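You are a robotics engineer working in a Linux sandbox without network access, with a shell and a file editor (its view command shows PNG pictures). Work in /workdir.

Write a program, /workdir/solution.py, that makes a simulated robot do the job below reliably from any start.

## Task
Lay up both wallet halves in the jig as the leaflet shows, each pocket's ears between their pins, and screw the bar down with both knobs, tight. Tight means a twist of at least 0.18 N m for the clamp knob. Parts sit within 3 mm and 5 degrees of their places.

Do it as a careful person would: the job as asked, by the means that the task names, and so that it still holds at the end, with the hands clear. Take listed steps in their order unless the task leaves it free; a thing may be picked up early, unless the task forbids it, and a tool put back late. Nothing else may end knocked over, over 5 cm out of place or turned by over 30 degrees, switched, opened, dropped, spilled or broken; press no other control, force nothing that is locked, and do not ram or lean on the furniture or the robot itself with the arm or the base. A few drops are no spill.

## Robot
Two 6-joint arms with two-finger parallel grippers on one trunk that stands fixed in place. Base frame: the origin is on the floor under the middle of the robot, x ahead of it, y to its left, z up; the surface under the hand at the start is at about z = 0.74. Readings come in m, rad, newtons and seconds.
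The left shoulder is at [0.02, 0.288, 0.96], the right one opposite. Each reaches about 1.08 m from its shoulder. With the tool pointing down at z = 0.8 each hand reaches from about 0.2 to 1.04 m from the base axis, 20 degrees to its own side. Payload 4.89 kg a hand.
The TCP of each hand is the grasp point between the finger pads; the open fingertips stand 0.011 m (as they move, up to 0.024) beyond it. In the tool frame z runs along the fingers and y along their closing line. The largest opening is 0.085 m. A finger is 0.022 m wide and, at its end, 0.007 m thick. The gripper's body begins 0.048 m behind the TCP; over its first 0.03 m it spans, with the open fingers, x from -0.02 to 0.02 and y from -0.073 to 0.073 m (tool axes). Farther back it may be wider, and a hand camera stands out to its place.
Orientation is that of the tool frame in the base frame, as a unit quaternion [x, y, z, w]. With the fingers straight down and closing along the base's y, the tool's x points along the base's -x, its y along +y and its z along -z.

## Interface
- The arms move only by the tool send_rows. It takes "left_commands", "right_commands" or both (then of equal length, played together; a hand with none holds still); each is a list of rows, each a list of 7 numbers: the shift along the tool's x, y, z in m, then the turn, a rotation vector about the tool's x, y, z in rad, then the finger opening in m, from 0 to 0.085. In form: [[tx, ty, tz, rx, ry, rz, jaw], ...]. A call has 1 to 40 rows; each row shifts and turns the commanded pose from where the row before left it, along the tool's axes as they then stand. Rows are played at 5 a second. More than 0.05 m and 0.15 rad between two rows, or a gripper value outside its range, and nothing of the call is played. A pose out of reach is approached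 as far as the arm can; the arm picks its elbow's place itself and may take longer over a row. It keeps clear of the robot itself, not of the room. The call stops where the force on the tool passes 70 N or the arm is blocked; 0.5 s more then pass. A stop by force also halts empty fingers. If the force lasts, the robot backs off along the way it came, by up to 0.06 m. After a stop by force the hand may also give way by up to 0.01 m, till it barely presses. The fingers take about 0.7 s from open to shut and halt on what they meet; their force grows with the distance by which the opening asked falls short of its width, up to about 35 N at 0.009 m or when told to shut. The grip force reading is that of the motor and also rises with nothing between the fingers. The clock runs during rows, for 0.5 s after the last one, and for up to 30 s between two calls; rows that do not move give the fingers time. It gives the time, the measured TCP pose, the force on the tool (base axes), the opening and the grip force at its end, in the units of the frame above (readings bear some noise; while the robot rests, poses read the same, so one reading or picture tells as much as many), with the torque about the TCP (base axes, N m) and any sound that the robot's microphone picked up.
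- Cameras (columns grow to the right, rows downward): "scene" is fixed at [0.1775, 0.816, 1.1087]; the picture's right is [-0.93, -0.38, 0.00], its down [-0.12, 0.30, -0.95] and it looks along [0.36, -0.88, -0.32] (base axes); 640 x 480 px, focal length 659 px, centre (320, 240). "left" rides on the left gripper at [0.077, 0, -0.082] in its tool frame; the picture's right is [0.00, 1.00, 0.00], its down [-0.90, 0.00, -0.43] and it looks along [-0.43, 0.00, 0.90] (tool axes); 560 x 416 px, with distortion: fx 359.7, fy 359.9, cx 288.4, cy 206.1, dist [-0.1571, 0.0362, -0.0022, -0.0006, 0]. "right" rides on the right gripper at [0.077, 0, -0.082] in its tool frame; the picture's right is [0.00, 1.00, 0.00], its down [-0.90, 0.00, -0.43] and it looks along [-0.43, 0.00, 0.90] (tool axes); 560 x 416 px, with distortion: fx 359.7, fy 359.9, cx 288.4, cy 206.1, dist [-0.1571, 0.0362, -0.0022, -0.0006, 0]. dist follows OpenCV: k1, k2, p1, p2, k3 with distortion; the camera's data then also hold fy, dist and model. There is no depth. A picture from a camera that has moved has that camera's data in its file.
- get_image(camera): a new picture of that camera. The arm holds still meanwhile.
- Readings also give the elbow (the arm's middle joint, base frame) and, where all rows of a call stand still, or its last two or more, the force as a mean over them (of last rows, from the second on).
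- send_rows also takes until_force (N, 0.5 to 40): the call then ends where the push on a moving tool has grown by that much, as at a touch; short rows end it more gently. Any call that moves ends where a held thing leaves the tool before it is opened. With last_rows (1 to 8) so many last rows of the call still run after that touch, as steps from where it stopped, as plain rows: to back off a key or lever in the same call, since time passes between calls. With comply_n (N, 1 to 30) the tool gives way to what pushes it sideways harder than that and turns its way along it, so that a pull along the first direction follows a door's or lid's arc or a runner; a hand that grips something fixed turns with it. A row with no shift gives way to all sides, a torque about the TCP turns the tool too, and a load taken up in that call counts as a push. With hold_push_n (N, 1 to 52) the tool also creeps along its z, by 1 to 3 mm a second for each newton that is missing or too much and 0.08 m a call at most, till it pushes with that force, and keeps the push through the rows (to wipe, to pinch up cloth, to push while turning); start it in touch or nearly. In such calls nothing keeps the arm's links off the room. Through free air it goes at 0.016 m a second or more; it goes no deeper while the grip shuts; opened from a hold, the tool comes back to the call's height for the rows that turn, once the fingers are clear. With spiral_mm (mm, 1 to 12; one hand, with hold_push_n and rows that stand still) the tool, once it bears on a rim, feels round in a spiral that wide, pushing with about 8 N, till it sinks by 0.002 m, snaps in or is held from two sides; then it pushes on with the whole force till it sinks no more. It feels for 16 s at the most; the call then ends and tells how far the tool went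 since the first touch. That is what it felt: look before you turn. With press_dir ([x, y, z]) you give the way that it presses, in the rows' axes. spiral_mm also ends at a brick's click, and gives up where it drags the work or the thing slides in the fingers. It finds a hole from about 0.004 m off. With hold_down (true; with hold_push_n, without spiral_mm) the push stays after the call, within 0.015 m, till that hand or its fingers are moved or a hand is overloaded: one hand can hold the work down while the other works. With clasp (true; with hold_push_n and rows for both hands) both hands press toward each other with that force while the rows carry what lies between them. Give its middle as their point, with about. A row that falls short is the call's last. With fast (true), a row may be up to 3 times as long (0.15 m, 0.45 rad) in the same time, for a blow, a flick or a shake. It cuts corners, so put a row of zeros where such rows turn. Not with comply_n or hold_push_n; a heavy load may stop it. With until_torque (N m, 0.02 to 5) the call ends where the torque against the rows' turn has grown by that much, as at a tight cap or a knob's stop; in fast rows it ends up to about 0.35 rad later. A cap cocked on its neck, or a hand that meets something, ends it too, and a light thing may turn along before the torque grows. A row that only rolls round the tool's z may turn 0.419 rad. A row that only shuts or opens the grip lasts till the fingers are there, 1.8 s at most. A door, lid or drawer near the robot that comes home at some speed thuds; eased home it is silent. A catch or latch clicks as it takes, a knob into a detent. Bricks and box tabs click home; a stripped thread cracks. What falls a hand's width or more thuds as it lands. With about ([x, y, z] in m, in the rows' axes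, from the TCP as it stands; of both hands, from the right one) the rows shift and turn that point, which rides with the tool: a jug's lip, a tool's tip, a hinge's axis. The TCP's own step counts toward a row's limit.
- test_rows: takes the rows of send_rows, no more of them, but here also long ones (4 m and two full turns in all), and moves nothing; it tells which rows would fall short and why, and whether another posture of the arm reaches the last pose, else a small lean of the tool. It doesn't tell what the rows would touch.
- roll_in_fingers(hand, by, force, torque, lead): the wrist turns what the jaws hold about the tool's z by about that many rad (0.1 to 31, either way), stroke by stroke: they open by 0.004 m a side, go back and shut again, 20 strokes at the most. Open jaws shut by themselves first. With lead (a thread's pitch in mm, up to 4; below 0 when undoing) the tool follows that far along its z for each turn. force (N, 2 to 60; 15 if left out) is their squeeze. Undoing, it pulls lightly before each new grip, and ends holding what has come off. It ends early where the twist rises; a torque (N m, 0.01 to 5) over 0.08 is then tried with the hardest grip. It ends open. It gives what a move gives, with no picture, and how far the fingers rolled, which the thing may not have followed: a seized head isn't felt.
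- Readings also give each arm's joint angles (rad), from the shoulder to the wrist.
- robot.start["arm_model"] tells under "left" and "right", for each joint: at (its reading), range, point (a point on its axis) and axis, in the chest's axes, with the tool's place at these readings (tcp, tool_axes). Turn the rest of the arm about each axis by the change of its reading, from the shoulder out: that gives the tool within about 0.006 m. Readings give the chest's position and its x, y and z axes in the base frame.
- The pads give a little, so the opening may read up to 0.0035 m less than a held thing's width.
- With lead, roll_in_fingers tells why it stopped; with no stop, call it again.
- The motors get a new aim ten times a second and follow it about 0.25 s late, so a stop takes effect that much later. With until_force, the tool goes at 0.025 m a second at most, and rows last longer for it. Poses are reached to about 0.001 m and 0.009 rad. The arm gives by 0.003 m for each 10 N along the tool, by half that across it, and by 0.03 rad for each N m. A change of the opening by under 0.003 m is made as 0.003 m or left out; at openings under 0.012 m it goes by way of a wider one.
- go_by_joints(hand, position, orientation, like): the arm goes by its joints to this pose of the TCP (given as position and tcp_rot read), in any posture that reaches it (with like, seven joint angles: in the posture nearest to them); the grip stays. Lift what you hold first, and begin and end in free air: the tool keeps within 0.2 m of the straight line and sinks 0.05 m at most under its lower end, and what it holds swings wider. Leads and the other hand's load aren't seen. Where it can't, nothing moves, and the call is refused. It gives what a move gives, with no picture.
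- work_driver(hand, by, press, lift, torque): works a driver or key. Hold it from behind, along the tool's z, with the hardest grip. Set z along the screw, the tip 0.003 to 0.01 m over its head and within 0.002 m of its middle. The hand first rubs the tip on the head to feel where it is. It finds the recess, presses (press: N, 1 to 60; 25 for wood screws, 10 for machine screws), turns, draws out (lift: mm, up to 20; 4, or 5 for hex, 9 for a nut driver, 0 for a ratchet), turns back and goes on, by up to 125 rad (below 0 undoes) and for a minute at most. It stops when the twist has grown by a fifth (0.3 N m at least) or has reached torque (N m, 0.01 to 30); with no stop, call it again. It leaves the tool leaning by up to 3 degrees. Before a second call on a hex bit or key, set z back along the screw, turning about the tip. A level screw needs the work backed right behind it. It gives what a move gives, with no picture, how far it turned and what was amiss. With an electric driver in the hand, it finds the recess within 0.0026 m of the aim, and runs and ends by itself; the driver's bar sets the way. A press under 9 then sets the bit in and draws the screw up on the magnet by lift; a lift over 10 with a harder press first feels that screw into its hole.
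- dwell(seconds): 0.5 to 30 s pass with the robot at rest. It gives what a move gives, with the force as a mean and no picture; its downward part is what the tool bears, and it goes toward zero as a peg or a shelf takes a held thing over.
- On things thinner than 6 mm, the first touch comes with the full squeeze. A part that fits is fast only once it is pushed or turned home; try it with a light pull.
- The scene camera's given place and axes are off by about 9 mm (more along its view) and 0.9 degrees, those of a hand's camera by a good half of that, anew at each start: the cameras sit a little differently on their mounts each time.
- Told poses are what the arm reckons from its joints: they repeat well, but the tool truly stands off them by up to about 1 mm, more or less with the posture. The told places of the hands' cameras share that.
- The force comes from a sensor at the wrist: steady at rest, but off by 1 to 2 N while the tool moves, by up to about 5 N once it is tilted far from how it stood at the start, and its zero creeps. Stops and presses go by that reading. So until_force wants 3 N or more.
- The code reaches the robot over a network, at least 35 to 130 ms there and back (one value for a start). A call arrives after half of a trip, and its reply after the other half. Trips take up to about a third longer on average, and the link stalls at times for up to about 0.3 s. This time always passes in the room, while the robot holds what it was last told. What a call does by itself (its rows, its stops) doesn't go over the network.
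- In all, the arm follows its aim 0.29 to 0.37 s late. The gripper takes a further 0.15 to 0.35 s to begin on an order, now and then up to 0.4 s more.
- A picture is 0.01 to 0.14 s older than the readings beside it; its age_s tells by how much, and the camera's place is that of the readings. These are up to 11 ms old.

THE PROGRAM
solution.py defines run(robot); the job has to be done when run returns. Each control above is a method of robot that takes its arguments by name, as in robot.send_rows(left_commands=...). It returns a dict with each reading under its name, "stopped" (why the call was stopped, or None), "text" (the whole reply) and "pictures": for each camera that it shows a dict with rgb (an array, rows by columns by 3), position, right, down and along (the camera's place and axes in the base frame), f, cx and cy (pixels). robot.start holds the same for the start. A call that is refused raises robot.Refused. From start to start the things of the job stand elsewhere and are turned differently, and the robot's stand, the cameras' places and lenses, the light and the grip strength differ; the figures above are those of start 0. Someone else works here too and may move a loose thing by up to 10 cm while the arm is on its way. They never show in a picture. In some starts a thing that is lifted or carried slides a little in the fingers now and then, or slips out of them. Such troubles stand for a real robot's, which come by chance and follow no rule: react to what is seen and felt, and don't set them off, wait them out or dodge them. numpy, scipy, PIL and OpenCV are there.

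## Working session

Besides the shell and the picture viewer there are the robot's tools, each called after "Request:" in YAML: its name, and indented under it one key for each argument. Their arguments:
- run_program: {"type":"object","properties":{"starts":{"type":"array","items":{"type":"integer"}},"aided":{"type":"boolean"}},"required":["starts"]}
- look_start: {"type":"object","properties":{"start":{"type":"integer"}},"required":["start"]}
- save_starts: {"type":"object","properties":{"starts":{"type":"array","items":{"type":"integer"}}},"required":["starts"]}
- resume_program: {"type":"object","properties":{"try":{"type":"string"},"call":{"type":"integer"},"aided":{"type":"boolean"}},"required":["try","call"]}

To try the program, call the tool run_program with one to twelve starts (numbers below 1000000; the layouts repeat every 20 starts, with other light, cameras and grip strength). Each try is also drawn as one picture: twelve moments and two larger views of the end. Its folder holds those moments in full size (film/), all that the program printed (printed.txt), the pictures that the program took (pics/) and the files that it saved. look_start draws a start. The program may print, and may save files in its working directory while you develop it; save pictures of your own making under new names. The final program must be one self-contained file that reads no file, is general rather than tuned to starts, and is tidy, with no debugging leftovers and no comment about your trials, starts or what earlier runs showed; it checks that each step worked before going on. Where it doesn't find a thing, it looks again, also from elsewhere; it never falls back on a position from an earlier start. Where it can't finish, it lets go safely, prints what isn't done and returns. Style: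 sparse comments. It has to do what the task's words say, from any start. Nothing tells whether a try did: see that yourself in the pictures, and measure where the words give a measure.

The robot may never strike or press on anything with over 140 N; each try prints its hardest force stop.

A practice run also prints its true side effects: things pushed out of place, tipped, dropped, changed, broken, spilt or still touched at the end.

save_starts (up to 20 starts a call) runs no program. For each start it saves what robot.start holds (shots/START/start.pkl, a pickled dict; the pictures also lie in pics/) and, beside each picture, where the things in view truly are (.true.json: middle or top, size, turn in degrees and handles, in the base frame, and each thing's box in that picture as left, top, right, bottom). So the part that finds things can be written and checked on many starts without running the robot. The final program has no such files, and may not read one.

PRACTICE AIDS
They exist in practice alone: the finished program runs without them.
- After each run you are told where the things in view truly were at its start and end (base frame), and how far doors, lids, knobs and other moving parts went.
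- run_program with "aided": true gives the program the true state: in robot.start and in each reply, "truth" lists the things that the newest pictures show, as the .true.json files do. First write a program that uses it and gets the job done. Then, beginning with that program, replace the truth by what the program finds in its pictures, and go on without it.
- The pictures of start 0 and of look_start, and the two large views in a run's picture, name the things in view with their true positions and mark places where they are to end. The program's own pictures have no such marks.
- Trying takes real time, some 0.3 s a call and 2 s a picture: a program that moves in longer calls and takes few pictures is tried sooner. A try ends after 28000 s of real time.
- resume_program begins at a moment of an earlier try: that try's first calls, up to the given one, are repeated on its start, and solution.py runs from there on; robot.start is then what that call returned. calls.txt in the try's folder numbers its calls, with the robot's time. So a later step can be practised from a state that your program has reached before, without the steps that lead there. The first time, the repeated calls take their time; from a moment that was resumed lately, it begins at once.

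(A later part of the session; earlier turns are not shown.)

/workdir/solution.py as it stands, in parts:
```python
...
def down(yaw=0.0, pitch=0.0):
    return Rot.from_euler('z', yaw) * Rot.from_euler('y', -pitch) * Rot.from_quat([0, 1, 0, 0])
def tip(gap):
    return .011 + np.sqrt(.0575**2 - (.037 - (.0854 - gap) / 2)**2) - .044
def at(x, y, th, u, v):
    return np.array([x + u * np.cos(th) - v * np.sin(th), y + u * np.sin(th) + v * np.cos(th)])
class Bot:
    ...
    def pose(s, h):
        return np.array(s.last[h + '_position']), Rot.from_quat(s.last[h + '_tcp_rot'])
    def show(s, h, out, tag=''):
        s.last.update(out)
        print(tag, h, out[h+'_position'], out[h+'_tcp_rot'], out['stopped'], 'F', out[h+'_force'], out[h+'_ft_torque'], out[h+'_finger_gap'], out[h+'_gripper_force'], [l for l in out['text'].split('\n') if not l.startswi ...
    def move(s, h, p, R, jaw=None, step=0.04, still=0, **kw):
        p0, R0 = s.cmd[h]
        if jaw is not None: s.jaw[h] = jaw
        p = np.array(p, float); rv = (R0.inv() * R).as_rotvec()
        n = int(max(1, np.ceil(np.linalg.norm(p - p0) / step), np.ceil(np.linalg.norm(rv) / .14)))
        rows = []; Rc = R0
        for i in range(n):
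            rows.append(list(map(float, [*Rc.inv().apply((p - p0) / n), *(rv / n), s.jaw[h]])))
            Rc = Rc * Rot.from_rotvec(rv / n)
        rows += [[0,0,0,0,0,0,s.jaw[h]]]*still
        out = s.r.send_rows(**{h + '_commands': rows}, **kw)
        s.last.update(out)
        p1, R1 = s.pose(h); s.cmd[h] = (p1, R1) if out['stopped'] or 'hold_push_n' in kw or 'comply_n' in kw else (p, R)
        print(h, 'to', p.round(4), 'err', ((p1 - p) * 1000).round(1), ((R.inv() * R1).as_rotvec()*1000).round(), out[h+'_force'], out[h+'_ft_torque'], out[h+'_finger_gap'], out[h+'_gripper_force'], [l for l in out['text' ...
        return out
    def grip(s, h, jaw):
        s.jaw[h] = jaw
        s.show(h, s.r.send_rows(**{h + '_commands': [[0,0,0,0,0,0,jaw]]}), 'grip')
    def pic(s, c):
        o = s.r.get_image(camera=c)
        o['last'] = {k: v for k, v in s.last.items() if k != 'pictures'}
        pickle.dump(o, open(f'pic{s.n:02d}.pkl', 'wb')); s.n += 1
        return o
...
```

```bash
cd /workdir; cat $(ls -d runs/* | tail -1)/printed.txt | head -50
```

```text
roll right [0.6015, -0.0892, 0.822] [0.752, 0.659, 0.011, 0.001] None F [-0.2, 0.0, -0.1] [0.0, -0.02, -0.03] 0.044 0.0 ['fingers rolled: 6.283', 'strokes: 3']
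back right [0.6016, -0.0891, 0.8221] [0.445, 0.896, 0.008, 0.005] None F [-0.7, 0.3, -0.4] [-0.05, -0.1, -0.03] 0.044 0.0 []
[{'name': 'wallet jig', 'centre': [0.625, 0.02, 0.77], 'size': [0.27, 0.18, 0.06], 'yaw': -90.0, 'tilt': 0, 'foot_top_z': [0.74, 0.8]}, {'name': 'clamp knob', 'centre': [0.584, 0.227, 0.757], 'size': [0.029, 0.029, 0.016], 'yaw': -93.0, 'tilt': 0, 'foot_top_z': [0.749, 0.765]}, {'name': 'clamp knob', 'centre': [0.602, -0.09, 0.8], 'size': [0.029, 0.029, 0.016], 'yaw': -6.0, 'tilt': 0, 'foot_top_z': [0.792, 0.808]}]
grip right [0.6012, -0.0893, 0.8221] [0.445, 0.896, 0.007, 0.005] None F [-3.0, -1.0, 0.4] [0.0, -0.13, -0.02] 0.028 27.9 []
-64.3 [-93.0, -18.0] 0.013 [-0.01, 0.01, 0.02, 0.02, 0.01, 0.03] 0.028 [-1.17, -0.98, 0.07]
-75.7 [-93.0, -29.0] -0.01 [-0.02, -0.01, 0.0, 0.0, -0.01, -0.02] 0.028 [0.55, 0.24, -0.14]
-87.0 [-93.0, -41.0] -0.005 [0.0, -0.02, 0.0, -0.02, 0.01, 0.0] 0.028 [0.28, 0.28, 0.27]
-98.8 [-93.0, -52.0] 0.0 [0.0, 0.0, -0.01, 0.01, -0.01, 0.01] 0.028 [0.18, 0.06, -0.31]
-110.0 [-93.0, -64.0] -0.005 [0.0, -0.01, -0.01, 0.01, -0.01, -0.01] 0.028 [-0.11, -0.33, 0.16]
-114.0 [-93.0, -68.0] -0.007 [-0.01, 0.0, -0.01, -0.01, 0.0, -0.01] 0.028 [0.42, 0.35, 0.21]
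-118.2 [-93.0, -72.0] -0.012 [-0.03, -0.01, 0.0, -0.01, -0.01, -0.01] 0.028 [-0.2, 0.05, 0.3]
-122.0 [-93.0, -76.0] 0.008 [0.01, 0.01, 0.01, 0.01, 0.01, 0.0] 0.028 [-0.51, 0.03, 0.04]
-126.1 [-93.0, -80.0] -0.023 [-0.03, -0.03, -0.03, -0.01, -0.02, -0.02] 0.028 [-0.11, 0.16, -0.49]
-130.1 [-93.0, -84.0] -0.007 [0.0, -0.01, 0.0, -0.01, -0.01, -0.01] 0.028 [-0.23, 0.18, 0.16]
-134.1 [-93.0, -88.0] 0.0 [0.0, 0.0, 0.0, 0.0, 0.0, 0.0] 0.028 [-0.33, 0.02, 0.25]
-137.9 [-93.0, -92.0] 0.015 [0.02, 0.02, 0.01, 0.02, 0.01, 0.01] 0.028 [-0.6, -0.19, 0.1]
-141.9 [-93.0, -96.0] 0.015 [0.02, 0.01, 0.02, 0.01, 0.01, 0.02] 0.028 [-0.11, 0.05, 0.12]
-146.0 [-93.0, -100.0] 0.015 [0.02, 0.01, 0.0, 0.02, 0.02, 0.02] 0.028 [0.26, -0.23, -0.51]
-149.7 [-93.0, -104.0] 0.028 [0.02, 0.04, 0.05, 0.06, 0.05, -0.05] 0.028 [-0.16, 0.35, 0.07]
-153.7 [-93.0, -108.0] 0.072 [0.19, 0.11, 0.03, 0.09, 0.02, -0.01] 0.028 [-0.26, 0.25, -0.14]
-155.9 [-93.0, -110.0] 0.027 [0.06, 0.02, 0.02, 0.02, -0.01, 0.05] 0.028 [-1.03, 2.41, 0.48]
Traceback (most recent call last):
  File "solution.py", line 52, in run
    print(round(np.degrees(-2 * np.arctan2(q[0], q[1])), 1), [t['yaw'] for t in o['truth'] if t['name'] == 'clamp knob'], round(np.mean(T), 3), T, o['right_finger_gap'], o['right_mean force'])
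                                                                                                                                                                          ~^^^^^^^^^^^^^^^^^^^^
KeyError: 'right_mean force'
```

```bash
cd /workdir; cat dev/bot.txt | sed "s/^        print(h, 'to'/        s.watch(h, out); 0 and print(h, 'to'/; s/^        print(tag, h/        s.watch(h, out); 0 and print(tag, h/" > solution.py; cat >> solution.py <<'E'
    T = None; held = None; rel = None; k = 0; stage = ''
    def watch(s, h, out):
        s.k += 1
        new = out['truth']; used = set()
        for t in s.T:
            c = [(np.linalg.norm(np.subtract(n['centre'], t['centre'])), i) for i, n in enumerate(new) if n['name'] == t['name'] and i not in used]
            if t is s.held: continue
            if not c: continue
            d, i = min(c)
            if d > .15: continue
            if d < .0025: used.add(i); t.update(new[i]); t['seen'] = s.k
        for t in s.T:
            if t.get('seen') == s.k: continue
            c = [(np.linalg.norm(np.subtract(n['centre'], t['centre'])), i) for i, n in enumerate(new) if n['name'] == t['name'] and i not in used]
            if not c: continue
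            d, i = min(c)
            if t is s.held:
                used.add(i); t.update(new[i]); p, R = s.pose(h)
                rel = np.r_[R.inv().apply(np.array(t['centre']) - p) * 1000, t['tilt']]
                if s.rel is not None and np.abs(rel - s.rel).max() > 1.8: print('INHAND', s.k, out['t'], s.stage, t['name'], s.rel.round(1), '->', rel.round(1), t['centre'], t['yaw'], 'tcp', p, 'gap', out[h + '_finger_gap'], out['stopped'])
                s.rel = rel
            elif d < .2:
                used.add(i); print('MOVED', s.k, out['t'], s.stage, t['name'], t['centre'], t['yaw'], '->', new[i]['centre'], new[i]['yaw'], new[i]['tilt'], 'tcp', s.pose(h)[0]); t.update(new[i])
        ex = [l for l in out['text'].split('\n') if not l.startswith(('t:', 'left', 'right', 'chest')) and 'as much as was asked' not in l]
        if ex: print('TEXT', s.k, s.stage, ex)

def run(robot):
    b = Bot(robot); b.T = [dict(t) for t in robot.start['truth']]
    J = [t for t in b.T if t['name'] == 'wallet jig'][0]
    P = lambda t: (t['centre'][0], t['centre'][1], np.radians(t['yaw'] + 90))
    y0 = J['centre'][1]
    b.move('left', [.5, y0 + .3, 1.0], down()); b.move('right', [.5, y0 - .3, 1.0], down())
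    todo = []
    z = .767
    for n, k, gu, w, pu in (('black lining', 0, -.044, .06, .002), ('tan skived pocket', 0, .035, .075, .011), ('natural skived pocket', 0, .035, .075, -.003), ('tan skived pocket', 1, .035, .075, -.017), ('red tooled pocket', 0, .031, .075, -.027)):
        for h, sg in (('left', 1), ('right', -1)):
            t = sorted([t for t in b.T if t['name'] == n and sg * (t['centre'][1] - y0) > 0], key=lambda t: sg * t['centre'][1])[k]
            todo.append((h, sg, t, gu, w, (pu + gu, sg * .056), 0, .752, z - .758))
        z += .0016
    todo.append(('right', -1, [t for t in b.T if t['name'] == 'clamp bar'][0], 0, .024, (-.022, 0), np.pi / 2, .752, .026))
    for h, sg in (('left', 1), ('right', -1)):
        todo.append((h, sg, [t for t in b.T if t['name'] == 'clamp knob' and sg * (t['centre'][1] - y0) > 0][0], 0, .028, (-.022, sg * .11), 0, .753, .048))
    for h, sg, t, gu, w, uv, dy, zt, dz in todo:
        for attempt in range(2):
            b.stage = h + ' ' + t['name'] + ' approach'
            zg = zt + tip(w) + t['foot_top_z'][0] - (.758 if w > .05 else .749)
            for i in range(2):
                x, y, th = P(t); g = at(x, y, th, gu, 0)
                b.move(h, [*g, .85], down(th + dy), jaw=min(.085, w + .012))
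            b.stage = h + ' ' + t['name'] + ' descend'
            b.move(h, [*g, max(zg, .7405 + tip(w))], down(th + dy), step=.02)
            b.grip(h, w - .009); b.held = t; b.rel = None; b.grip(h, w - .009)
            b.stage = h + ' ' + t['name'] + ' lift'
            b.move(h, [*g, .86], down(th + dy), step=.02)
            b.stage = h + ' ' + t['name'] + ' carry'
            if t['centre'][2] > .8:
                for i in range(2):
                    x, y, th = P(J); q = at(x, y, th, *uv)
                    b.move(h, [*q, .86], down(th + dy))
            if t['centre'][2] > .8: break
            print('LOST', b.stage, t['centre'], t['yaw'], t['tilt']); b.pic(h); b.pic('scene'); b.held = None; b.cmd[h] = b.pose(h)
        else:
            print('give up'); b.move(h, [.5, y0 + sg * .3, .9], down()); continue
        b.stage = h + ' ' + t['name'] + ' lower'
        zp = zt + tip(w) + dz
        b.move(h, [*q, zp + .026], down(th + dy), step=.02)
        b.move(h, [*q, zp], down(th + dy), step=.002, until_force=8)
        b.held = None; b.stage = h + ' ' + t['name'] + ' release'
        b.grip(h, w + .008)
        b.move(h, [*q, .87], down(th + dy), step=.03)
        b.move(h, [.5, y0 + sg * .3, .88], down())
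E
```

```text
(no output)
```

Request:
run_program:
  starts: [20,21,22,23,24,25,26,27,28,29,30,31]
  aided: true

```text
start 20: the program ran to its end; ended at 290 s after 171 calls; force stops 0; side effects: none; picture: runs/011_start20/film.png
truly, at the start (base frame, m): wallet jig middle [0.625, -0.08, 0.77], turned -90.0 degrees; black lining middle [0.612, 0.331, 0.759], turned -93.0 degrees; tan skived pocket middle [0.473, 0.236, 0.759], turned -93.0 degrees; natural skived pocket middle [0.468, 0.134, 0.759], turned -93.0 degrees; tan skived pocket middle [0.478, 0.337, 0.759], turned -93.0 degrees; red tooled pocket middle [0.587, 0.23, 0.759], turned -93.0 degrees; black lining middle [0.605, -0.493, 0.759], turned -93.0 degrees; tan skived pocket middle [0.472, -0.486, 0.759], turned -93.0 degrees; natural skived pocket middle [0.482, -0.282, 0.759], turned -93.0 degrees; tan skived pocket middle [0.477, -0.384, 0.759], turned -93.0 degrees; red tooled pocket middle [0.59, -0.39, 0.759], turned -93.0 degrees; clamp bar middle [0.716, -0.396, 0.757], turned -93.0 degrees; clamp knob middle [0.582, 0.128, 0.757], turned -93.0 degrees; clamp knob middle [0.595, -0.288, 0.757], turned -93.0 degrees; parts board middle [0.575, 0.231, 0.749], turned -93.0 degrees; parts board middle [0.578, -0.389, 0.749], turned -93.0 degrees
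truly, at the end (base frame, m): wallet jig middle [0.625, -0.08, 0.77], turned -90.0 degrees; black lining middle [0.627, -0.024, 0.768], turned -90.0 degrees; tan skived pocket middle [0.636, -0.025, 0.769], turned -90.0 degrees; natural skived pocket middle [0.622, -0.024, 0.771], turned -90.0 degrees; tan skived pocket middle [0.608, -0.025, 0.772], turned -90.0 degrees; red tooled pocket middle [0.598, -0.024, 0.774], turned -90.0 degrees; black lining middle [0.627, -0.136, 0.768], turned -90.0 degrees; tan skived pocket middle [0.608, -0.137, 0.772], turned -90.0 degrees; natural skived pocket middle [0.622, -0.137, 0.771], turned -90.0 degrees; tan skived pocket middle [0.636, -0.137, 0.769], turned -90.0 degrees; red tooled pocket middle [0.598, -0.136, 0.774], turned -90.0 degrees; clamp bar middle [0.603, -0.08, 0.784], turned -90.0 degrees; clamp knob middle [0.602, 0.03, 0.805], turned -90.0 degrees; clamp knob middle [0.603, -0.19, 0.805], turned -90.0 degrees; parts board middle [0.575, 0.231, 0.749], turned -93.0 degrees; parts board middle [0.578, -0.389, 0.749], turned -93.0 degrees
MOVED 13 23.4 left black lining release black lining [0.627, -0.024, 0.773] -90.0 -> [0.627, -0.024, 0.768] -90.0 0 tcp [ 0.5835 -0.024   0.7851]
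MOVED 26 45.4 right black lining release black lining [0.627, -0.136, 0.772] -90.0 -> [0.627, -0.136, 0.768] -90.0 0 tcp [ 0.5829 -0.1357  0.7845]
INHAND 115 195.1 left red tooled pocket lower red tooled pocket [29.   0.   5.8  0. ] -> [29.   0.   7.6  3. ] [0.598, -0.023, 0.799] -90.0 tcp [ 0.627  -0.0231  0.8067] gap 0.0748 None

start 21: the program ran to its end; ended at 284 s after 171 calls; force stops 0; side effects: none; picture: runs/011_start21/film.png
truly, at the start (base frame, m): wallet jig middle [0.525, 0.02, 0.77], turned -90.0 degrees; black lining middle [0.511, 0.459, 0.759], turned -85.0 degrees; tan skived pocket middle [0.386, 0.346, 0.759], turned -85.0 degrees; natural skived pocket middle [0.394, 0.245, 0.759], turned -85.0 degrees; tan skived pocket middle [0.377, 0.448, 0.759], turned -85.0 degrees; red tooled pocket middle [0.499, 0.356, 0.759], turned -85.0 degrees; black lining middle [0.51, -0.383, 0.759], turned -89.0 degrees; tan skived pocket middle [0.376, -0.386, 0.759], turned -89.0 degrees; natural skived pocket middle [0.371, -0.182, 0.759], turned -89.0 degrees; tan skived pocket middle [0.373, -0.284, 0.759], turned -89.0 degrees; red tooled pocket middle [0.487, -0.281, 0.759], turned -89.0 degrees; clamp bar middle [0.613, -0.279, 0.757], turned -89.0 degrees; clamp knob middle [0.508, 0.254, 0.757], turned -85.0 degrees; clamp knob middle [0.485, -0.179, 0.757], turned -89.0 degrees; parts board middle [0.475, -0.282, 0.749], turned -89.0 degrees; parts board middle [0.487, 0.355, 0.749], turned -85.0 degrees
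truly, at the end (base frame, m): wallet jig middle [0.524, 0.019, 0.77], turned -90.0 degrees; black lining middle [0.527, 0.076, 0.768], turned -90.0 degrees; tan skived pocket middle [0.536, 0.076, 0.769], turned -90.0 degrees; natural skived pocket middle [0.521, 0.076, 0.771], turned -90.0 degrees; tan skived pocket middle [0.507, 0.076, 0.773], turned -90.0 degrees; red tooled pocket middle [0.497, 0.075, 0.774], turned -90.0 degrees; black lining middle [0.527, -0.036, 0.768], turned -90.0 degrees; tan skived pocket middle [0.508, -0.037, 0.773], turned -90.0 degrees; natural skived pocket middle [0.522, -0.037, 0.771], turned -90.0 degrees; tan skived pocket middle [0.536, -0.037, 0.769], turned -90.0 degrees; red tooled pocket middle [0.497, -0.037, 0.774], turned -90.0 degrees; clamp bar middle [0.503, 0.02, 0.784], turned -89.0 degrees; clamp knob middle [0.502, 0.129, 0.805], turned -90.0 degrees; clamp knob middle [0.503, -0.091, 0.805], turned -90.0 degrees; parts board middle [0.477, -0.282, 0.749], turned -89.0 degrees; parts board middle [0.487, 0.355, 0.749], turned -85.0 degrees
MOVED 13 23.5 left black lining release black lining [0.528, 0.076, 0.773] -90.0 -> [0.527, 0.076, 0.768] -90.0 0 tcp [0.4826 0.0758 0.785 ]
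MOVED 26 46.7 right black lining release black lining [0.527, -0.036, 0.773] -90.0 -> [0.527, -0.036, 0.768] -90.0 0 tcp [ 0.4825 -0.0358  0.7852]
MOVED 117 198.8 left red tooled pocket release red tooled pocket [0.496, 0.076, 0.781] -89.0 -> [0.498, 0.076, 0.774] -90.0 0 tcp [0.5299 0.0768 0.7909]

start 22: the program ran to its end; ended at 298 s after 171 calls; force stops 0; side effects: none; picture: runs/011_start22/film.png
truly, at the start (base frame, m): wallet jig middle [0.725, 0.02, 0.77], turned -90.0 degrees; black lining middle [0.726, 0.42, 0.759], turned -91.0 degrees; tan skived pocket middle [0.591, 0.321, 0.759], turned -91.0 degrees; natural skived pocket middle [0.589, 0.219, 0.759], turned -91.0 degrees; tan skived pocket middle [0.592, 0.423, 0.759], turned -91.0 degrees; red tooled pocket middle [0.705, 0.319, 0.759], turned -91.0 degrees; black lining middle [0.719, -0.409, 0.759], turned -89.0 degrees; tan skived pocket middle [0.585, -0.412, 0.759], turned -89.0 degrees; natural skived pocket middle [0.58, -0.208, 0.759], turned -89.0 degrees; tan skived pocket middle [0.583, -0.31, 0.759], turned -89.0 degrees; red tooled pocket middle [0.697, -0.307, 0.759], turned -89.0 degrees; clamp bar middle [0.823, -0.304, 0.757], turned -89.0 degrees; clamp knob middle [0.703, 0.217, 0.757], turned -91.0 degrees; clamp knob middle [0.694, -0.205, 0.757], turned -89.0 degrees; parts board middle [0.685, -0.308, 0.749], turned -89.0 degrees; parts board middle [0.693, 0.319, 0.749], turned -91.0 degrees
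truly, at the end (base frame, m): wallet jig middle [0.725, 0.02, 0.77], turned -90.0 degrees; black lining middle [0.727, 0.076, 0.768], turned -90.0 degrees; tan skived pocket middle [0.736, 0.076, 0.769], turned -90.0 degrees; natural skived pocket middle [0.722, 0.076, 0.771], turned -90.0 degrees; tan skived pocket middle [0.708, 0.076, 0.773], turned -90.0 degrees; red tooled pocket middle [0.698, 0.076, 0.774], turned -90.0 degrees; black lining middle [0.727, -0.036, 0.768], turned -90.0 degrees; tan skived pocket middle [0.707, -0.035, 0.773], turned -90.0 degrees; natural skived pocket middle [0.721, -0.036, 0.771], turned -90.0 degrees; red tooled pocket middle [0.695, -0.036, 0.782], turned -89.0 degrees; clamp bar middle [0.703, 0.02, 0.788], turned -90.0 degrees; clamp knob middle [0.703, 0.13, 0.805], turned -90.0 degrees; clamp knob middle [0.702, -0.089, 0.809], turned -89.0 degrees; parts board middle [0.685, -0.308, 0.749], turned -89.0 degrees; parts board middle [0.693, 0.319, 0.749], turned -91.0 degrees
MOVED 13 22.6 left black lining release black lining [0.727, 0.076, 0.772] -90.0 -> [0.727, 0.076, 0.768] -90.0 0 tcp [0.6832 0.0758 0.785 ]
MOVED 26 45.7 right black lining release black lining [0.727, -0.036, 0.773] -90.0 -> [0.727, -0.036, 0.768] -90.0 0 tcp [ 0.6833 -0.0361  0.7851]
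MOVED 169 294.1 right clamp knob release clamp knob [0.703, -0.09, 0.806] -90.0 -> [0.702, -0.089, 0.809] -89.0 2 tcp [ 0.7021 -0.09    0.8231]

start 23: the program ran to its end; ended at 287 s after 171 calls; force stops 0; side effects: none; picture: runs/011_start23/film.png
truly, at the start (base frame, m): wallet jig middle [0.725, 0.02, 0.77], turned -90.0 degrees; black lining middle [0.715, 0.447, 0.759], turned -88.0 degrees; tan skived pocket middle [0.584, 0.341, 0.759], turned -88.0 degrees; natural skived pocket middle [0.587, 0.239, 0.759], turned -88.0 degrees; tan skived pocket middle [0.581, 0.443, 0.759], turned -88.0 degrees; red tooled pocket middle [0.698, 0.344, 0.759], turned -88.0 degrees; black lining middle [0.704, -0.405, 0.759], turned -93.0 degrees; tan skived pocket middle [0.571, -0.399, 0.759], turned -93.0 degrees; natural skived pocket middle [0.58, -0.195, 0.759], turned -93.0 degrees; tan skived pocket middle [0.575, -0.297, 0.759], turned -93.0 degrees; red tooled pocket middle [0.689, -0.302, 0.759], turned -93.0 degrees; clamp bar middle [0.815, -0.308, 0.757], turned -93.0 degrees; clamp knob middle [0.701, 0.243, 0.757], turned -88.0 degrees; clamp knob middle [0.694, -0.2, 0.757], turned -93.0 degrees; parts board middle [0.677, -0.302, 0.749], turned -93.0 degrees; parts board middle [0.686, 0.344, 0.749], turned -88.0 degrees
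truly, at the end (base frame, m): wallet jig middle [0.725, 0.021, 0.77], turned -90.0 degrees; black lining middle [0.727, 0.077, 0.768], turned -90.0 degrees; tan skived pocket middle [0.736, 0.077, 0.769], turned -90.0 degrees; natural skived pocket middle [0.722, 0.077, 0.771], turned -91.0 degrees; tan skived pocket middle [0.708, 0.077, 0.773], turned -90.0 degrees; red tooled pocket middle [0.698, 0.077, 0.774], turned -90.0 degrees; black lining middle [0.727, -0.035, 0.768], turned -90.0 degrees; natural skived pocket middle [0.722, -0.035, 0.771], turned -90.0 degrees; tan skived pocket middle [0.736, -0.035, 0.769], turned -89.0 degrees; red tooled pocket middle [0.698, -0.035, 0.774], turned -90.0 degrees; clamp bar middle [0.703, 0.02, 0.784], turned -90.0 degrees; clamp knob middle [0.703, 0.131, 0.805], turned -90.0 degrees; clamp knob middle [0.703, -0.089, 0.805], turned -89.0 degrees; parts board middle [0.677, -0.302, 0.749], turned -93.0 degrees; parts board middle [0.686, 0.344, 0.749], turned -88.0 degrees
MOVED 13 21.3 left black lining release black lining [0.727, 0.076, 0.772] -90.0 -> [0.727, 0.076, 0.768] -90.0 0 tcp [0.6827 0.0761 0.7849]
MOVED 26 44.0 right black lining release black lining [0.728, -0.036, 0.772] -90.0 -> [0.727, -0.036, 0.768] -90.0 0 tcp [ 0.683  -0.0359  0.7844]
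MOVED 39 65.6 left tan skived pocket release tan skived pocket [0.738, 0.077, 0.781] -90.0 -> [0.736, 0.077, 0.769] -90.0 0 tcp [0.7725 0.0765 0.7892]

start 24: the program ran to its end; ended at 293 s after 179 calls; force stops 0; side effects: none; picture: runs/011_start24/film.png
truly, at the start (base frame, m): wallet jig middle [0.675, 0.02, 0.77], turned -90.0 degrees; black lining middle [0.677, 0.438, 0.759], turned -94.0 degrees; tan skived pocket middle [0.536, 0.346, 0.759], turned -94.0 degrees; natural skived pocket middle [0.529, 0.244, 0.759], turned -94.0 degrees; tan skived pocket middle [0.544, 0.447, 0.759], turned -94.0 degrees; red tooled pocket middle [0.65, 0.337, 0.759], turned -94.0 degrees; black lining middle [0.657, -0.389, 0.759], turned -93.0 degrees; tan skived pocket middle [0.523, -0.382, 0.759], turned -93.0 degrees; natural skived pocket middle [0.533, -0.178, 0.759], turned -93.0 degrees; tan skived pocket middle [0.528, -0.28, 0.759], turned -93.0 degrees; red tooled pocket middle [0.642, -0.286, 0.759], turned -93.0 degrees; clamp bar middle [0.768, -0.292, 0.757], turned -93.0 degrees; clamp knob middle [0.643, 0.236, 0.757], turned -94.0 degrees; clamp knob middle [0.647, -0.184, 0.757], turned -93.0 degrees; parts board middle [0.638, 0.338, 0.749], turned -94.0 degrees; parts board middle [0.63, -0.285, 0.749], turned -93.0 degrees
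truly, at the end (base frame, m): wallet jig middle [0.675, 0.02, 0.77], turned -90.0 degrees; black lining middle [0.677, 0.076, 0.768], turned -90.0 degrees; tan skived pocket middle [0.686, 0.076, 0.769], turned -90.0 degrees; natural skived pocket middle [0.672, 0.075, 0.771], turned -90.0 degrees; tan skived pocket middle [0.656, 0.076, 0.776], turned -90.0 degrees; red tooled pocket middle [0.647, 0.075, 0.777], turned -90.0 degrees; black lining middle [0.678, -0.036, 0.768], turned -90.0 degrees; red tooled pocket middle [0.648, -0.036, 0.774], turned -91.0 degrees; clamp bar middle [0.653, 0.02, 0.812], turned -90.0 degrees; clamp knob middle [0.653, 0.131, 0.832], turned -105.0 degrees; clamp knob middle [0.653, -0.091, 0.832], turned -90.0 degrees; parts board middle [0.63, -0.285, 0.749], turned -93.0 degrees; parts board middle [0.638, 0.338, 0.749], turned -94.0 degrees
g release black lining [0.678, 0.076, 0.771] -90.0 -> [0.678, 0.076, 0.768] -90.0 0 tcp [0.6334 0.0761 0.7849]
INHAND 21 34.0 right black lining lift black lining [-44.    0.5  12.2   1. ] -> [-42.3   0.7  30.7  23. ] [0.655, -0.388, 0.829] -94.0 tcp [ 0.6128 -0.3864  0.8598] gap 0.06 None
INHAND 24 38.9 right black lining lower black lining [-42.7   0.2  31.1  23. ] -> [-44.4   0.1  23.6  13. ] [0.678, -0.036, 0.784] -91.0 tcp [ 0.6334 -0.0357  0.8072] gap 0.06 None
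INHAND 25 42.5 right black lining lower black lining [-44.4   0.1  23.6  13. ] -> [-45.5  -0.2  13.8   6. ] [0.678, -0.036, 0.772] -91.0 tcp [ 0.6324 -0.0358  0.7855] gap 0.06 stopped in row 14 (right hand): the force on the tool changed by as much as was asked; the commanded pose now lies on the row's line, as far along as the tool got
MOVED 26 43.8 right black lining release black lining [0.678, -0.036, 0.772] -91.0 -> [0.677, -0.036, 0.768] -90.0 0 tcp [ 0.6333 -0.0352  0.7856]
INHAND 112 191.0 left red tooled pocket lift red tooled pocket [29.6  1.   5.2  1. ] -> [30.3  0.2 13.9 11. ] [0.65, 0.337, 0.843] -95.0 tcp [0.6803 0.3346 0.8567] gap 0.0747 None
INHAND 113 193.1 left red tooled pocket carry red tooled pocket [30.3  0.2 13.9 11. ] -> [29.7  0.3 14.6 13. ] [0.648, 0.076, 0.843] -90.0 tcp [0.6777 0.0757 0.8575] gap 0.0747 None
MOVED 116 198.6 left red tooled pocket lower tan skived pocket [0.658, 0.076, 0.773] -90.0 -> [0.656, 0.076, 0.776] -90.0 9 tcp [0.6772 0.0753 0.7879]
INHAND 116 198.6 left red tooled pocket lower red tooled pocket [29.7  0.  15.1 13. ] -> [30.1 -0.3 12.1  9. ] [0.647, 0.075, 0.776] -90.0 tcp [0.6772 0.0753 0.7879] gap 0.0747 stopped in row 13 (left hand): the force on the tool changed by as much as was asked; the commanded pose now lies on the row's line, as far along as the tool got
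MOVED 135 230.4 right clamp bar descend clamp bar [0.768, -0.292, 0.757] -93.0 -> [0.73, -0.272, 0.757] -92.0 2 tcp [ 0.7698 -0.2928  0.782 ]
MOVED 136 231.7 right clamp bar descend clamp bar [0.73, -0.272, 0.757] -92.0 -> [0.741, -0.272, 0.761] -95.0 90 tcp [ 0.7683 -0.2925  0.7737]
INHAND 138 234.3 right clamp bar lift clamp bar [-18.7  28.5  12.9  90. ] -> [-18.9  29.3  95.4  90. ] [0.74, -0.272, 0.761] -95.0 tcp [ 0.7683 -0.2935  0.8562] gap 0.0147 None
LOST right clamp bar carry [0.74, -0.272, 0.761] -95.0 90
INHAND 148 250.2 right clamp bar lower clamp bar [ 0.5 -0.3 14.5 90. ] -> [  0.5  -0.4 -11.   90. ] [0.653, 0.02, 0.812] -90.0 tcp [0.6526 0.0205 0.801 ] gap 0.0156 None

start 25: the program ran to its end; ended at 282 s after 171 calls; force stops 0; side effects: none; picture: runs/011_start25/film.png
truly, at the start (base frame, m): wallet jig middle [0.525, 0.02, 0.77], turned -90.0 degrees; black lining middle [0.516, 0.436, 0.759], turned -94.0 degrees; tan skived pocket middle [0.376, 0.342, 0.759], turned -94.0 degrees; natural skived pocket middle [0.369, 0.24, 0.759], turned -94.0 degrees; tan skived pocket middle [0.382, 0.444, 0.759], turned -94.0 degrees; red tooled pocket middle [0.489, 0.335, 0.759], turned -94.0 degrees; black lining middle [0.518, -0.4, 0.759], turned -89.0 degrees; tan skived pocket middle [0.384, -0.401, 0.759], turned -89.0 degrees; natural skived pocket middle [0.383, -0.197, 0.759], turned -89.0 degrees; tan skived pocket middle [0.384, -0.299, 0.759], turned -89.0 degrees; red tooled pocket middle [0.498, -0.298, 0.759], turned -89.0 degrees; clamp bar middle [0.624, -0.297, 0.757], turned -89.0 degrees; clamp knob middle [0.483, 0.233, 0.757], turned -94.0 degrees; clamp knob middle [0.497, -0.196, 0.757], turned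 -89.0 degrees; parts board middle [0.486, -0.298, 0.749], turned -89.0 degrees; parts board middle [0.477, 0.336, 0.749], turned -94.0 degrees
truly, at the end (base frame, m): wallet jig middle [0.525, 0.02, 0.77], turned -90.0 degrees; black lining middle [0.527, 0.076, 0.768], turned -90.0 degrees; tan skived pocket middle [0.535, 0.075, 0.769], turned -90.0 degrees; natural skived pocket middle [0.521, 0.076, 0.771], turned -90.0 degrees; tan skived pocket middle [0.507, 0.076, 0.772], turned -90.0 degrees; red tooled pocket middle [0.498, 0.076, 0.774], turned -90.0 degrees; black lining middle [0.527, -0.036, 0.768], turned -90.0 degrees; tan skived pocket middle [0.508, -0.037, 0.772], turned -90.0 degrees; natural skived pocket middle [0.521, -0.036, 0.771], turned -91.0 degrees; tan skived pocket middle [0.536, -0.036, 0.769], turned -91.0 degrees; red tooled pocket middle [0.497, -0.036, 0.774], turned -91.0 degrees; clamp bar middle [0.504, 0.02, 0.796], turned -91.0 degrees; clamp knob middle [0.503, 0.13, 0.824], turned -91.0 degrees; clamp knob middle [0.502, -0.09, 0.805], turned -91.0 degrees; parts board middle [0.485, -0.298, 0.749], turned -89.0 degrees; parts board middle [0.477, 0.336, 0.749], turned -94.0 degrees
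MOVED 13 22.0 left black lining release black lining [0.526, 0.076, 0.772] -90.0 -> [0.527, 0.076, 0.768] -90.0 0 tcp [0.4826 0.0764 0.7847]
MOVED 26 44.5 right black lining release black lining [0.528, -0.036, 0.772] -90.0 -> [0.527, -0.036, 0.768] -90.0 0 tcp [ 0.4826 -0.0357  0.7852]
INHAND 142 239.8 right clamp bar lower clamp bar [-1.7  1.  16.7  0. ] -> [-1.7  0.  15.9  6. ] [0.505, 0.02, 0.796] -90.0 tcp [0.5051 0.0182 0.8119] gap 0.0239 stopped in row 10 (right hand): the force on the tool changed by as much as was asked; the commanded pose now lies on the row's line, as far along as the tool got

start 26: the program ran to its end; ended at 286 s after 179 calls; force stops 0; side effects: none; picture: runs/011_start26/film.png
truly, at the start (base frame, m): wallet jig middle [0.575, -0.08, 0.77], turned -90.0 degrees; black lining middle [0.555, 0.329, 0.759], turned -88.0 degrees; tan skived pocket middle [0.424, 0.223, 0.759], turned -88.0 degrees; natural skived pocket middle [0.427, 0.121, 0.759], turned -88.0 degrees; tan skived pocket middle [0.421, 0.325, 0.759], turned -88.0 degrees; red tooled pocket middle [0.538, 0.226, 0.759], turned -88.0 degrees; black lining middle [0.572, -0.485, 0.759], turned -92.0 degrees; tan skived pocket middle [0.439, -0.479, 0.759], turned -92.0 degrees; natural skived pocket middle [0.446, -0.276, 0.759], turned -92.0 degrees; tan skived pocket middle [0.442, -0.378, 0.759], turned -92.0 degrees; red tooled pocket middle [0.556, -0.382, 0.759], turned -92.0 degrees; clamp bar middle [0.682, -0.387, 0.757], turned -92.0 degrees; clamp knob middle [0.541, 0.124, 0.757], turned -88.0 degrees; clamp knob middle [0.553, -0.288, 0.757], turned -51.0 degrees; parts board middle [0.544, -0.381, 0.749], turned -92.0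 degrees; wallet leaflet middle [0.826, 0.013, 0.873], turned -90.0 degrees
truly, at the end (base frame, m): wallet jig middle [0.575, -0.079, 0.77], turned -90.0 degrees; black lining middle [0.577, -0.023, 0.768], turned -90.0 degrees; tan skived pocket middle [0.586, -0.024, 0.769], turned -90.0 degrees; natural skived pocket middle [0.572, -0.023, 0.771], turned -90.0 degrees; tan skived pocket middle [0.558, -0.023, 0.773], turned -90.0 degrees; red tooled pocket middle [0.548, -0.023, 0.774], turned -90.0 degrees; black lining middle [0.577, -0.135, 0.768], turned -90.0 degrees; tan skived pocket middle [0.558, -0.136, 0.772], turned -90.0 degrees; natural skived pocket middle [0.572, -0.135, 0.771], turned -91.0 degrees; tan skived pocket middle [0.586, -0.136, 0.769], turned -90.0 degrees; red tooled pocket middle [0.548, -0.135, 0.774], turned -91.0 degrees; clamp bar middle [0.553, -0.08, 0.784], turned -90.0 degrees; clamp knob middle [0.553, 0.031, 0.805], turned -89.0 degrees; clamp knob middle [0.553, -0.189, 0.805], turned -90.0 degrees; parts board middle [0.526, 0.226, 0.749], turned -88.0 degrees; parts board middle [0.544, -0.382, 0.749], turned -92.0 degrees
MOVED 13 21.2 left black lining release black lining [0.577, -0.024, 0.771] -90.0 -> [0.577, -0.024, 0.768] -90.0 0 tcp [ 0.5327 -0.0241  0.7837]
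MOVED 26 42.8 right black lining release black lining [0.577, -0.136, 0.771] -90.0 -> [0.577, -0.136, 0.768] -90.0 0 tcp [ 0.5325 -0.1363  0.7845]
INHAND 99 162.6 right tan skived pocket lift tan skived pocket [35.  -0.3  8.   1. ] -> [34.4  0.4 11.   4. ] [0.438, -0.479, 0.849] -92.0 tcp [ 0.4724 -0.4808  0.86  ] gap 0.0749 None
INHAND 103 170.9 right tan skived pocket lower tan skived pocket [34.5  0.  10.7  4. ] -> [34.5 -0.3  8.5  0. ] [0.559, -0.137, 0.772] -90.0 tcp [ 0.5935 -0.1368  0.7804] gap 0.0749 None
MOVED 135 221.6 right clamp bar descend clamp bar [0.682, -0.387, 0.757] -92.0 -> [0.665, -0.362, 0.757] -93.0 0 tcp [ 0.6808 -0.3895  0.7862]
MOVED 136 222.9 right clamp bar descend clamp bar [0.665, -0.362, 0.757] -93.0 -> [0.673, -0.362, 0.757] -93.0 0 tcp [ 0.6823 -0.3893  0.7884]
INHAND 138 225.4 right clamp bar lift clamp bar [-27.   10.3  31.3   0. ] -> [-27.    9.2 100.2   0. ] [0.673, -0.362, 0.757] -93.0 tcp [ 0.6811 -0.3891  0.8573] gap 0.0144 None
LOST right clamp bar carry [0.673, -0.362, 0.757] -93.0 0

start 27: the program ran to its end; ended at 294 s after 175 calls; force stops 0; side effects: none; picture: runs/011_start27/film.png
truly, at the start (base frame, m): wallet jig middle [0.71, -0.084, 0.77], turned 1.0 degrees; black lining middle [0.711, 0.393, 0.759], turned -91.0 degrees; tan skived pocket middle [0.576, 0.293, 0.759], turned -91.0 degrees; natural skived pocket middle [0.575, 0.191, 0.759], turned -91.0 degrees; tan skived pocket middle [0.577, 0.395, 0.759], turned -91.0 degrees; red tooled pocket middle [0.69, 0.292, 0.759], turned -91.0 degrees; black lining middle [0.732, -0.437, 0.759], turned -90.0 degrees; tan skived pocket middle [0.598, -0.437, 0.759], turned -90.0 degrees; natural skived pocket middle [0.598,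 -0.233, 0.759], turned -90.0 degrees; tan skived pocket middle [0.598, -0.335, 0.759], turned -90.0 degrees; red tooled pocket middle [0.712, -0.335, 0.759], turned -90.0 degrees; clamp bar middle [0.838, -0.335, 0.757], turned -90.0 degrees; clamp knob middle [0.689, 0.19, 0.757], turned -91.0 degrees; clamp knob middle [0.712, -0.233, 0.757], turned -90.0 degrees; parts board middle [0.678, 0.292, 0.749], turned -91.0 degrees; parts board middle [0.7, -0.335, 0.749], turned -90.0 degrees
truly, at the end (base frame, m): wallet jig middle [0.71, -0.084, 0.77], turned 1.0 degrees; black lining middle [0.654, -0.082, 0.768], turned 1.0 degrees; tan skived pocket middle [0.653, -0.067, 0.775], turned 1.0 degrees; natural skived pocket middle [0.654, -0.088, 0.775], turned 1.0 degrees; tan skived pocket middle [0.653, -0.102, 0.775], turned 1.0 degrees; red tooled pocket middle [0.655, -0.112, 0.775], turned 1.0 degrees; black lining middle [0.766, -0.081, 0.768], turned 1.0 degrees; tan skived pocket middle [0.767, -0.099, 0.776], turned 0.0 degrees; natural skived pocket middle [0.768, -0.086, 0.776], turned 1.0 degrees; tan skived pocket middle [0.764, -0.072, 0.776], turned 1.0 degrees; red tooled pocket middle [0.766, -0.11, 0.775], turned 1.0 degrees; clamp bar middle [0.71, -0.106, 0.785], turned 1.0 degrees; clamp knob middle [0.62, -0.05, 0.788], turned -13.0 degrees; clamp knob middle [0.712, -0.233, 0.757], turned -90.0 degrees; parts board middle [0.678, 0.292, 0.749], turned -91.0 degrees; parts board middle [0.7, -0.335, 0.749], turned -90.0 degrees
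MOVED 13 22.7 left black lining release black lining [0.654, -0.083, 0.773] 1.0 -> [0.654, -0.082, 0.768] 1.0 0 tcp [ 0.6547 -0.1272  0.7852]
MOVED 26 47.0 right black lining release black lining [0.766, -0.081, 0.772] 1.0 -> [0.766, -0.081, 0.768] 1.0 0 tcp [ 0.7667 -0.1252  0.7846]
MOVED 39 70.2 left tan skived pocket release tan skived pocket [0.653, -0.068, 0.781] 1.0 -> [0.653, -0.067, 0.775] 1.0 8 tcp [ 0.6528 -0.0383  0.787 ]
MOVED 52 93.2 right tan skived pocket release tan skived pocket [0.763, -0.073, 0.781] 0.0 -> [0.762, -0.073, 0.775] 1.0 11 tcp [ 0.7628 -0.0367  0.7883]
MOVED 65 115.8 left natural skived pocket release natural skived pocket [0.654, -0.087, 0.778] 1.0 -> [0.654, -0.087, 0.775] 1.0 7 tcp [ 0.6532 -0.0534  0.7875]
MOVED 78 138.9 right natural skived pocket release natural skived pocket [0.766, -0.086, 0.782] 1.0 -> [0.766, -0.086, 0.775] 1.0 11 tcp [ 0.7655 -0.05    0.7877]
MOVED 91 162.1 left tan skived pocket release tan skived pocket [0.653, -0.103, 0.781] 1.0 -> [0.653, -0.102, 0.775] 1.0 7 tcp [ 0.6526 -0.0681  0.7895]
MOVED 104 184.6 right tan skived pocket release tan skived pocket [0.765, -0.099, 0.783] 1.0 -> [0.766, -0.099, 0.776] 0.0 11 tcp [ 0.7647 -0.064   0.7905]
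MOVED 117 207.9 left red tooled pocket release red tooled pocket [0.655, -0.112, 0.779] 1.0 -> [0.654, -0.111, 0.775] 1.0 7 tcp [ 0.6538 -0.0808  0.7864]
INHAND 125 221.9 right red tooled pocket lift red tooled pocket [31.4 -0.3  6.3  0. ] -> [31.  -0.2  9.3  4. ] [0.712, -0.335, 0.849] -90.0 tcp [ 0.743  -0.3346  0.8582] gap 0.0748 None
INHAND 129 231.0 right red tooled pocket lower red tooled pocket [31.1  0.2  8.8  4. ] -> [30.7  0.4  9.3  6. ] [0.765, -0.109, 0.777] 1.0 tcp [ 0.7647 -0.0783  0.7864] gap 0.0748 stopped in row 14 (right hand): the force on the tool changed by as much as was asked; the commanded pose now lies on the row's line, as far along as the tool got
INHAND 152 270.9 left clamp knob carry clamp knob [-2.  -0.3 19.5  1. ] -> [-1.2  0.3 18.9  3. ] [0.619, -0.047, 0.84] -12.0 tcp [ 0.6191 -0.0473  0.8589] gap 0.0287 None
MOVED 156 275.3 left clamp knob release clamp knob [0.619, -0.048, 0.828] -13.0 -> [0.62, -0.05, 0.788] -13.0 7 tcp [ 0.6179 -0.0487  0.848 ]
LOST right clamp knob carry [0.712, -0.233, 0.757] -90.0 0
LOST right clamp knob carry [0.712, -0.233, 0.757] -90.0 0
give up

start 28: the program ran to its end; ended at 287 s after 171 calls; force stops 0; side effects: none; picture: runs/011_start28/film.png
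truly, at the start (base frame, m): wallet jig middle [0.725, 0.02, 0.77], turned -90.0 degrees; black lining middle [0.716, 0.435, 0.759], turned -93.0 degrees; tan skived pocket middle [0.576, 0.341, 0.759], turned -93.0 degrees; natural skived pocket middle [0.57, 0.24, 0.759], turned -93.0 degrees; tan skived pocket middle [0.582, 0.443, 0.759], turned -93.0 degrees; red tooled pocket middle [0.69, 0.335, 0.759], turned -93.0 degrees; black lining middle [0.711, -0.396, 0.759], turned -89.0 degrees; tan skived pocket middle [0.577, -0.398, 0.759], turned -89.0 degrees; natural skived pocket middle [0.574, -0.194, 0.759], turned -89.0 degrees; tan skived pocket middle [0.575, -0.296, 0.759], turned -89.0 degrees; red tooled pocket middle [0.689, -0.294, 0.759], turned -89.0 degrees; clamp bar middle [0.815, -0.292, 0.757], turned -89.0 degrees; clamp knob middle [0.684, 0.233, 0.757], turned -93.0 degrees; clamp knob middle [0.688, -0.192, 0.757], turned -89.0 degrees; parts board middle [0.677, -0.294, 0.749], turned -89.0 degrees; parts board middle [0.678, 0.335, 0.749], turned -93.0 degrees
truly, at the end (base frame, m): wallet jig middle [0.725, 0.02, 0.77], turned -90.0 degrees; black lining middle [0.726, 0.076, 0.768], turned -90.0 degrees; tan skived pocket middle [0.736, 0.077, 0.769], turned -90.0 degrees; natural skived pocket middle [0.722, 0.076, 0.771], turned -90.0 degrees; tan skived pocket middle [0.708, 0.077, 0.773], turned -90.0 degrees; red tooled pocket middle [0.698, 0.076, 0.774], turned -90.0 degrees; black lining middle [0.727, -0.036, 0.768], turned -90.0 degrees; natural skived pocket middle [0.722, -0.036, 0.771], turned -90.0 degrees; red tooled pocket middle [0.698, -0.036, 0.774], turned -90.0 degrees; clamp bar middle [0.703, 0.02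, 0.784], turned -90.0 degrees; clamp knob middle [0.703, 0.13, 0.805], turned -91.0 degrees; clamp knob middle [0.703, -0.09, 0.805], turned -89.0 degrees; parts board middle [0.678, 0.335, 0.749], turned -93.0 degrees; parts board middle [0.677, -0.294, 0.749], turned -89.0 degrees
the tool got
MOVED 26 43.5 right black lining release black lining [0.727, -0.036, 0.772] -90.0 -> [0.727, -0.036, 0.768] -90.0 0 tcp [ 0.6834 -0.0366  0.7851]
INHAND 77 131.5 right natural skived pocket lower natural skived pocket [36.4  0.4  8.4  0. ] -> [36.  -0.2  5.1  6. ] [0.721, -0.035, 0.78] -89.0 tcp [ 0.757  -0.0348  0.7851] gap 0.0749 stopped in row 14 (right hand): the force on the tool changed by as much as was asked; the commanded pose now lies on the row's line, as far along as the tool got
MOVED 78 132.8 right natural skived pocket release natural skived pocket [0.721, -0.035, 0.78] -89.0 -> [0.721, -0.035, 0.775] -88.0 9 tcp [ 0.7561 -0.0355  0.7852]
INHAND 90 154.4 left tan skived pocket lower tan skived pocket [30.8  0.8  9.7  0. ] -> [30.9  0.9 11.1  2. ] [0.712, 0.077, 0.779] -90.0 tcp [0.743  0.0763 0.7898] gap 0.0749 stopped in row 11 (left hand): the force on the tool changed by as much as was asked; the commanded pose now lies on the row's line, as far along as the tool got
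MOVED 91 155.7 left tan skived pocket release tan skived pocket [0.712, 0.077, 0.779] -90.0 -> [0.711, 0.077, 0.776] -90.0 6 tcp [0.7425 0.0772 0.7898]
MOVED 103 176.7 right tan skived pocket lower natural skived pocket [0.721, -0.035, 0.775] -88.0 -> [0.722, -0.036, 0.771] -90.0 0 tcp [ 0.7427 -0.0359  0.7825]
INHAND 112 191.3 left red tooled pocket lift red tooled pocket [31.3  0.2  9.1  1. ] -> [31.2  0.1 18.6 13. ] [0.689, 0.335, 0.842] -92.0 tcp [0.7202 0.3333 0.8605] gap 0.0749 None
MOVED 116 199.0 left red tooled pocket lower tan skived pocket [0.711, 0.077, 0.776] -90.0 -> [0.709, 0.077, 0.774] -90.0 6 tcp [0.7293 0.0762 0.7897]
INHAND 116 199.0 left red tooled pocket lower red tooled pocket [31.1 -0.2 19.5 13. ] -> [32.3 -0.2 14.6  6. ] [0.697, 0.076, 0.775] -90.0 tcp [0.7293 0.0762 0.7897] gap 0.0749 stopped in row 14 (left hand): the force on the tool changed by as much as was asked; the commanded pose now lies on the row's line, as far along as the tool got
INHAND 129 220.3 right red tooled pocket lower red tooled pocket [30.6 -0.1  8.3  1. ] -> [30.   0.7  4.5  5. ] [0.697, -0.034, 0.78] -89.0 tcp [ 0.727  -0.0344  0.7847] gap 0.0749 stopped in row 14 (right hand): the force on the tool changed by as much as was asked; the commanded pose now lies on the row's line, as far along as the tool got
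MOVED 130 221.5 right red tooled pocket release red tooled pocket [0.697, -0.034, 0.78] -89.0 -> [0.698, -0.036, 0.774] -90.0 0 tcp [ 0.7263 -0.0349  0.7849]

start 29: the program ran to its end; ended at 316 s after 179 calls; force stops 0; side effects: none; picture: runs/011_start29/film.png
truly, at the start (base frame, m): wallet jig middle [0.556, -0.114, 0.77], turned 6.0 degrees; black lining middle [0.579, 0.342, 0.759], turned -93.0 degrees; tan skived pocket middle [0.439, 0.248, 0.759], turned -93.0 degrees; natural skived pocket middle [0.433, 0.146, 0.759], turned -93.0 degrees; tan skived pocket middle [0.445, 0.35, 0.759], turned -93.0 degrees; red tooled pocket middle [0.553, 0.241, 0.759], turned -93.0 degrees; black lining middle [0.554, -0.509, 0.759], turned -93.0 degrees; tan skived pocket middle [0.421, -0.501, 0.759], turned -93.0 degrees; natural skived pocket middle [0.433, -0.297, 0.759], turned -93.0 degrees; tan skived pocket middle [0.427, -0.399, 0.759], turned -93.0 degrees; red tooled pocket middle [0.54, -0.406, 0.759], turned -93.0 degrees; clamp bar middle [0.666, -0.413, 0.757], turned -93.0 degrees; clamp knob middle [0.547, 0.139, 0.757], turned -93.0 degrees; clamp knob middle [0.552, -0.289, 0.757], turned -27.0 degrees; parts board middle [0.528, -0.405, 0.749], turned -93.0 degrees; parts board middle [0.541, 0.242, 0.749], turned -93.0 degrees
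truly, at the end (base frame, m): wallet jig middle [0.555, -0.114, 0.77], turned 6.0 degrees; black lining middle [0.499, -0.117, 0.768], turned 6.0 degrees; tan skived pocket middle [0.498, -0.108, 0.769], turned 6.0 degrees; natural skived pocket middle [0.5, -0.123, 0.771], turned 6.0 degrees; tan skived pocket middle [0.501, -0.137, 0.773], turned 6.0 degrees; red tooled pocket middle [0.502, -0.147, 0.774], turned 6.0 degrees; black lining middle [0.611, -0.105, 0.768], turned 6.0 degrees; tan skived pocket middle [0.611, -0.124, 0.775], turned 6.0 degrees; natural skived pocket middle [0.609, -0.109, 0.775], turned 5.0 degrees; tan skived pocket middle [0.608, -0.093, 0.775], turned 7.0 degrees; red tooled pocket middle [0.613, -0.134, 0.775], turned 7.0 degrees; clamp bar middle [0.558, -0.136, 0.785], turned 6.0 degrees; clamp knob middle [0.473, -0.063, 0.779], turned -22.0 degrees; clamp knob middle [0.667, -0.124, 0.805], turned 8.0 degrees; parts board middle [0.541, 0.242, 0.749], turned -93.0 degrees; parts board middle [0.528, -0.405, 0.749], turned -93.0 degrees
 8.6  0. ] -> [ 29.2  -0.5 -14.   33. ] [0.502, -0.131, 0.799] 6.0 tcp [ 0.4984 -0.102   0.7851] gap 0.0748 stopped in row 13 (left hand): the force on the tool changed by as much as was asked; the commanded pose now lies on the row's line, as far along as the tool got
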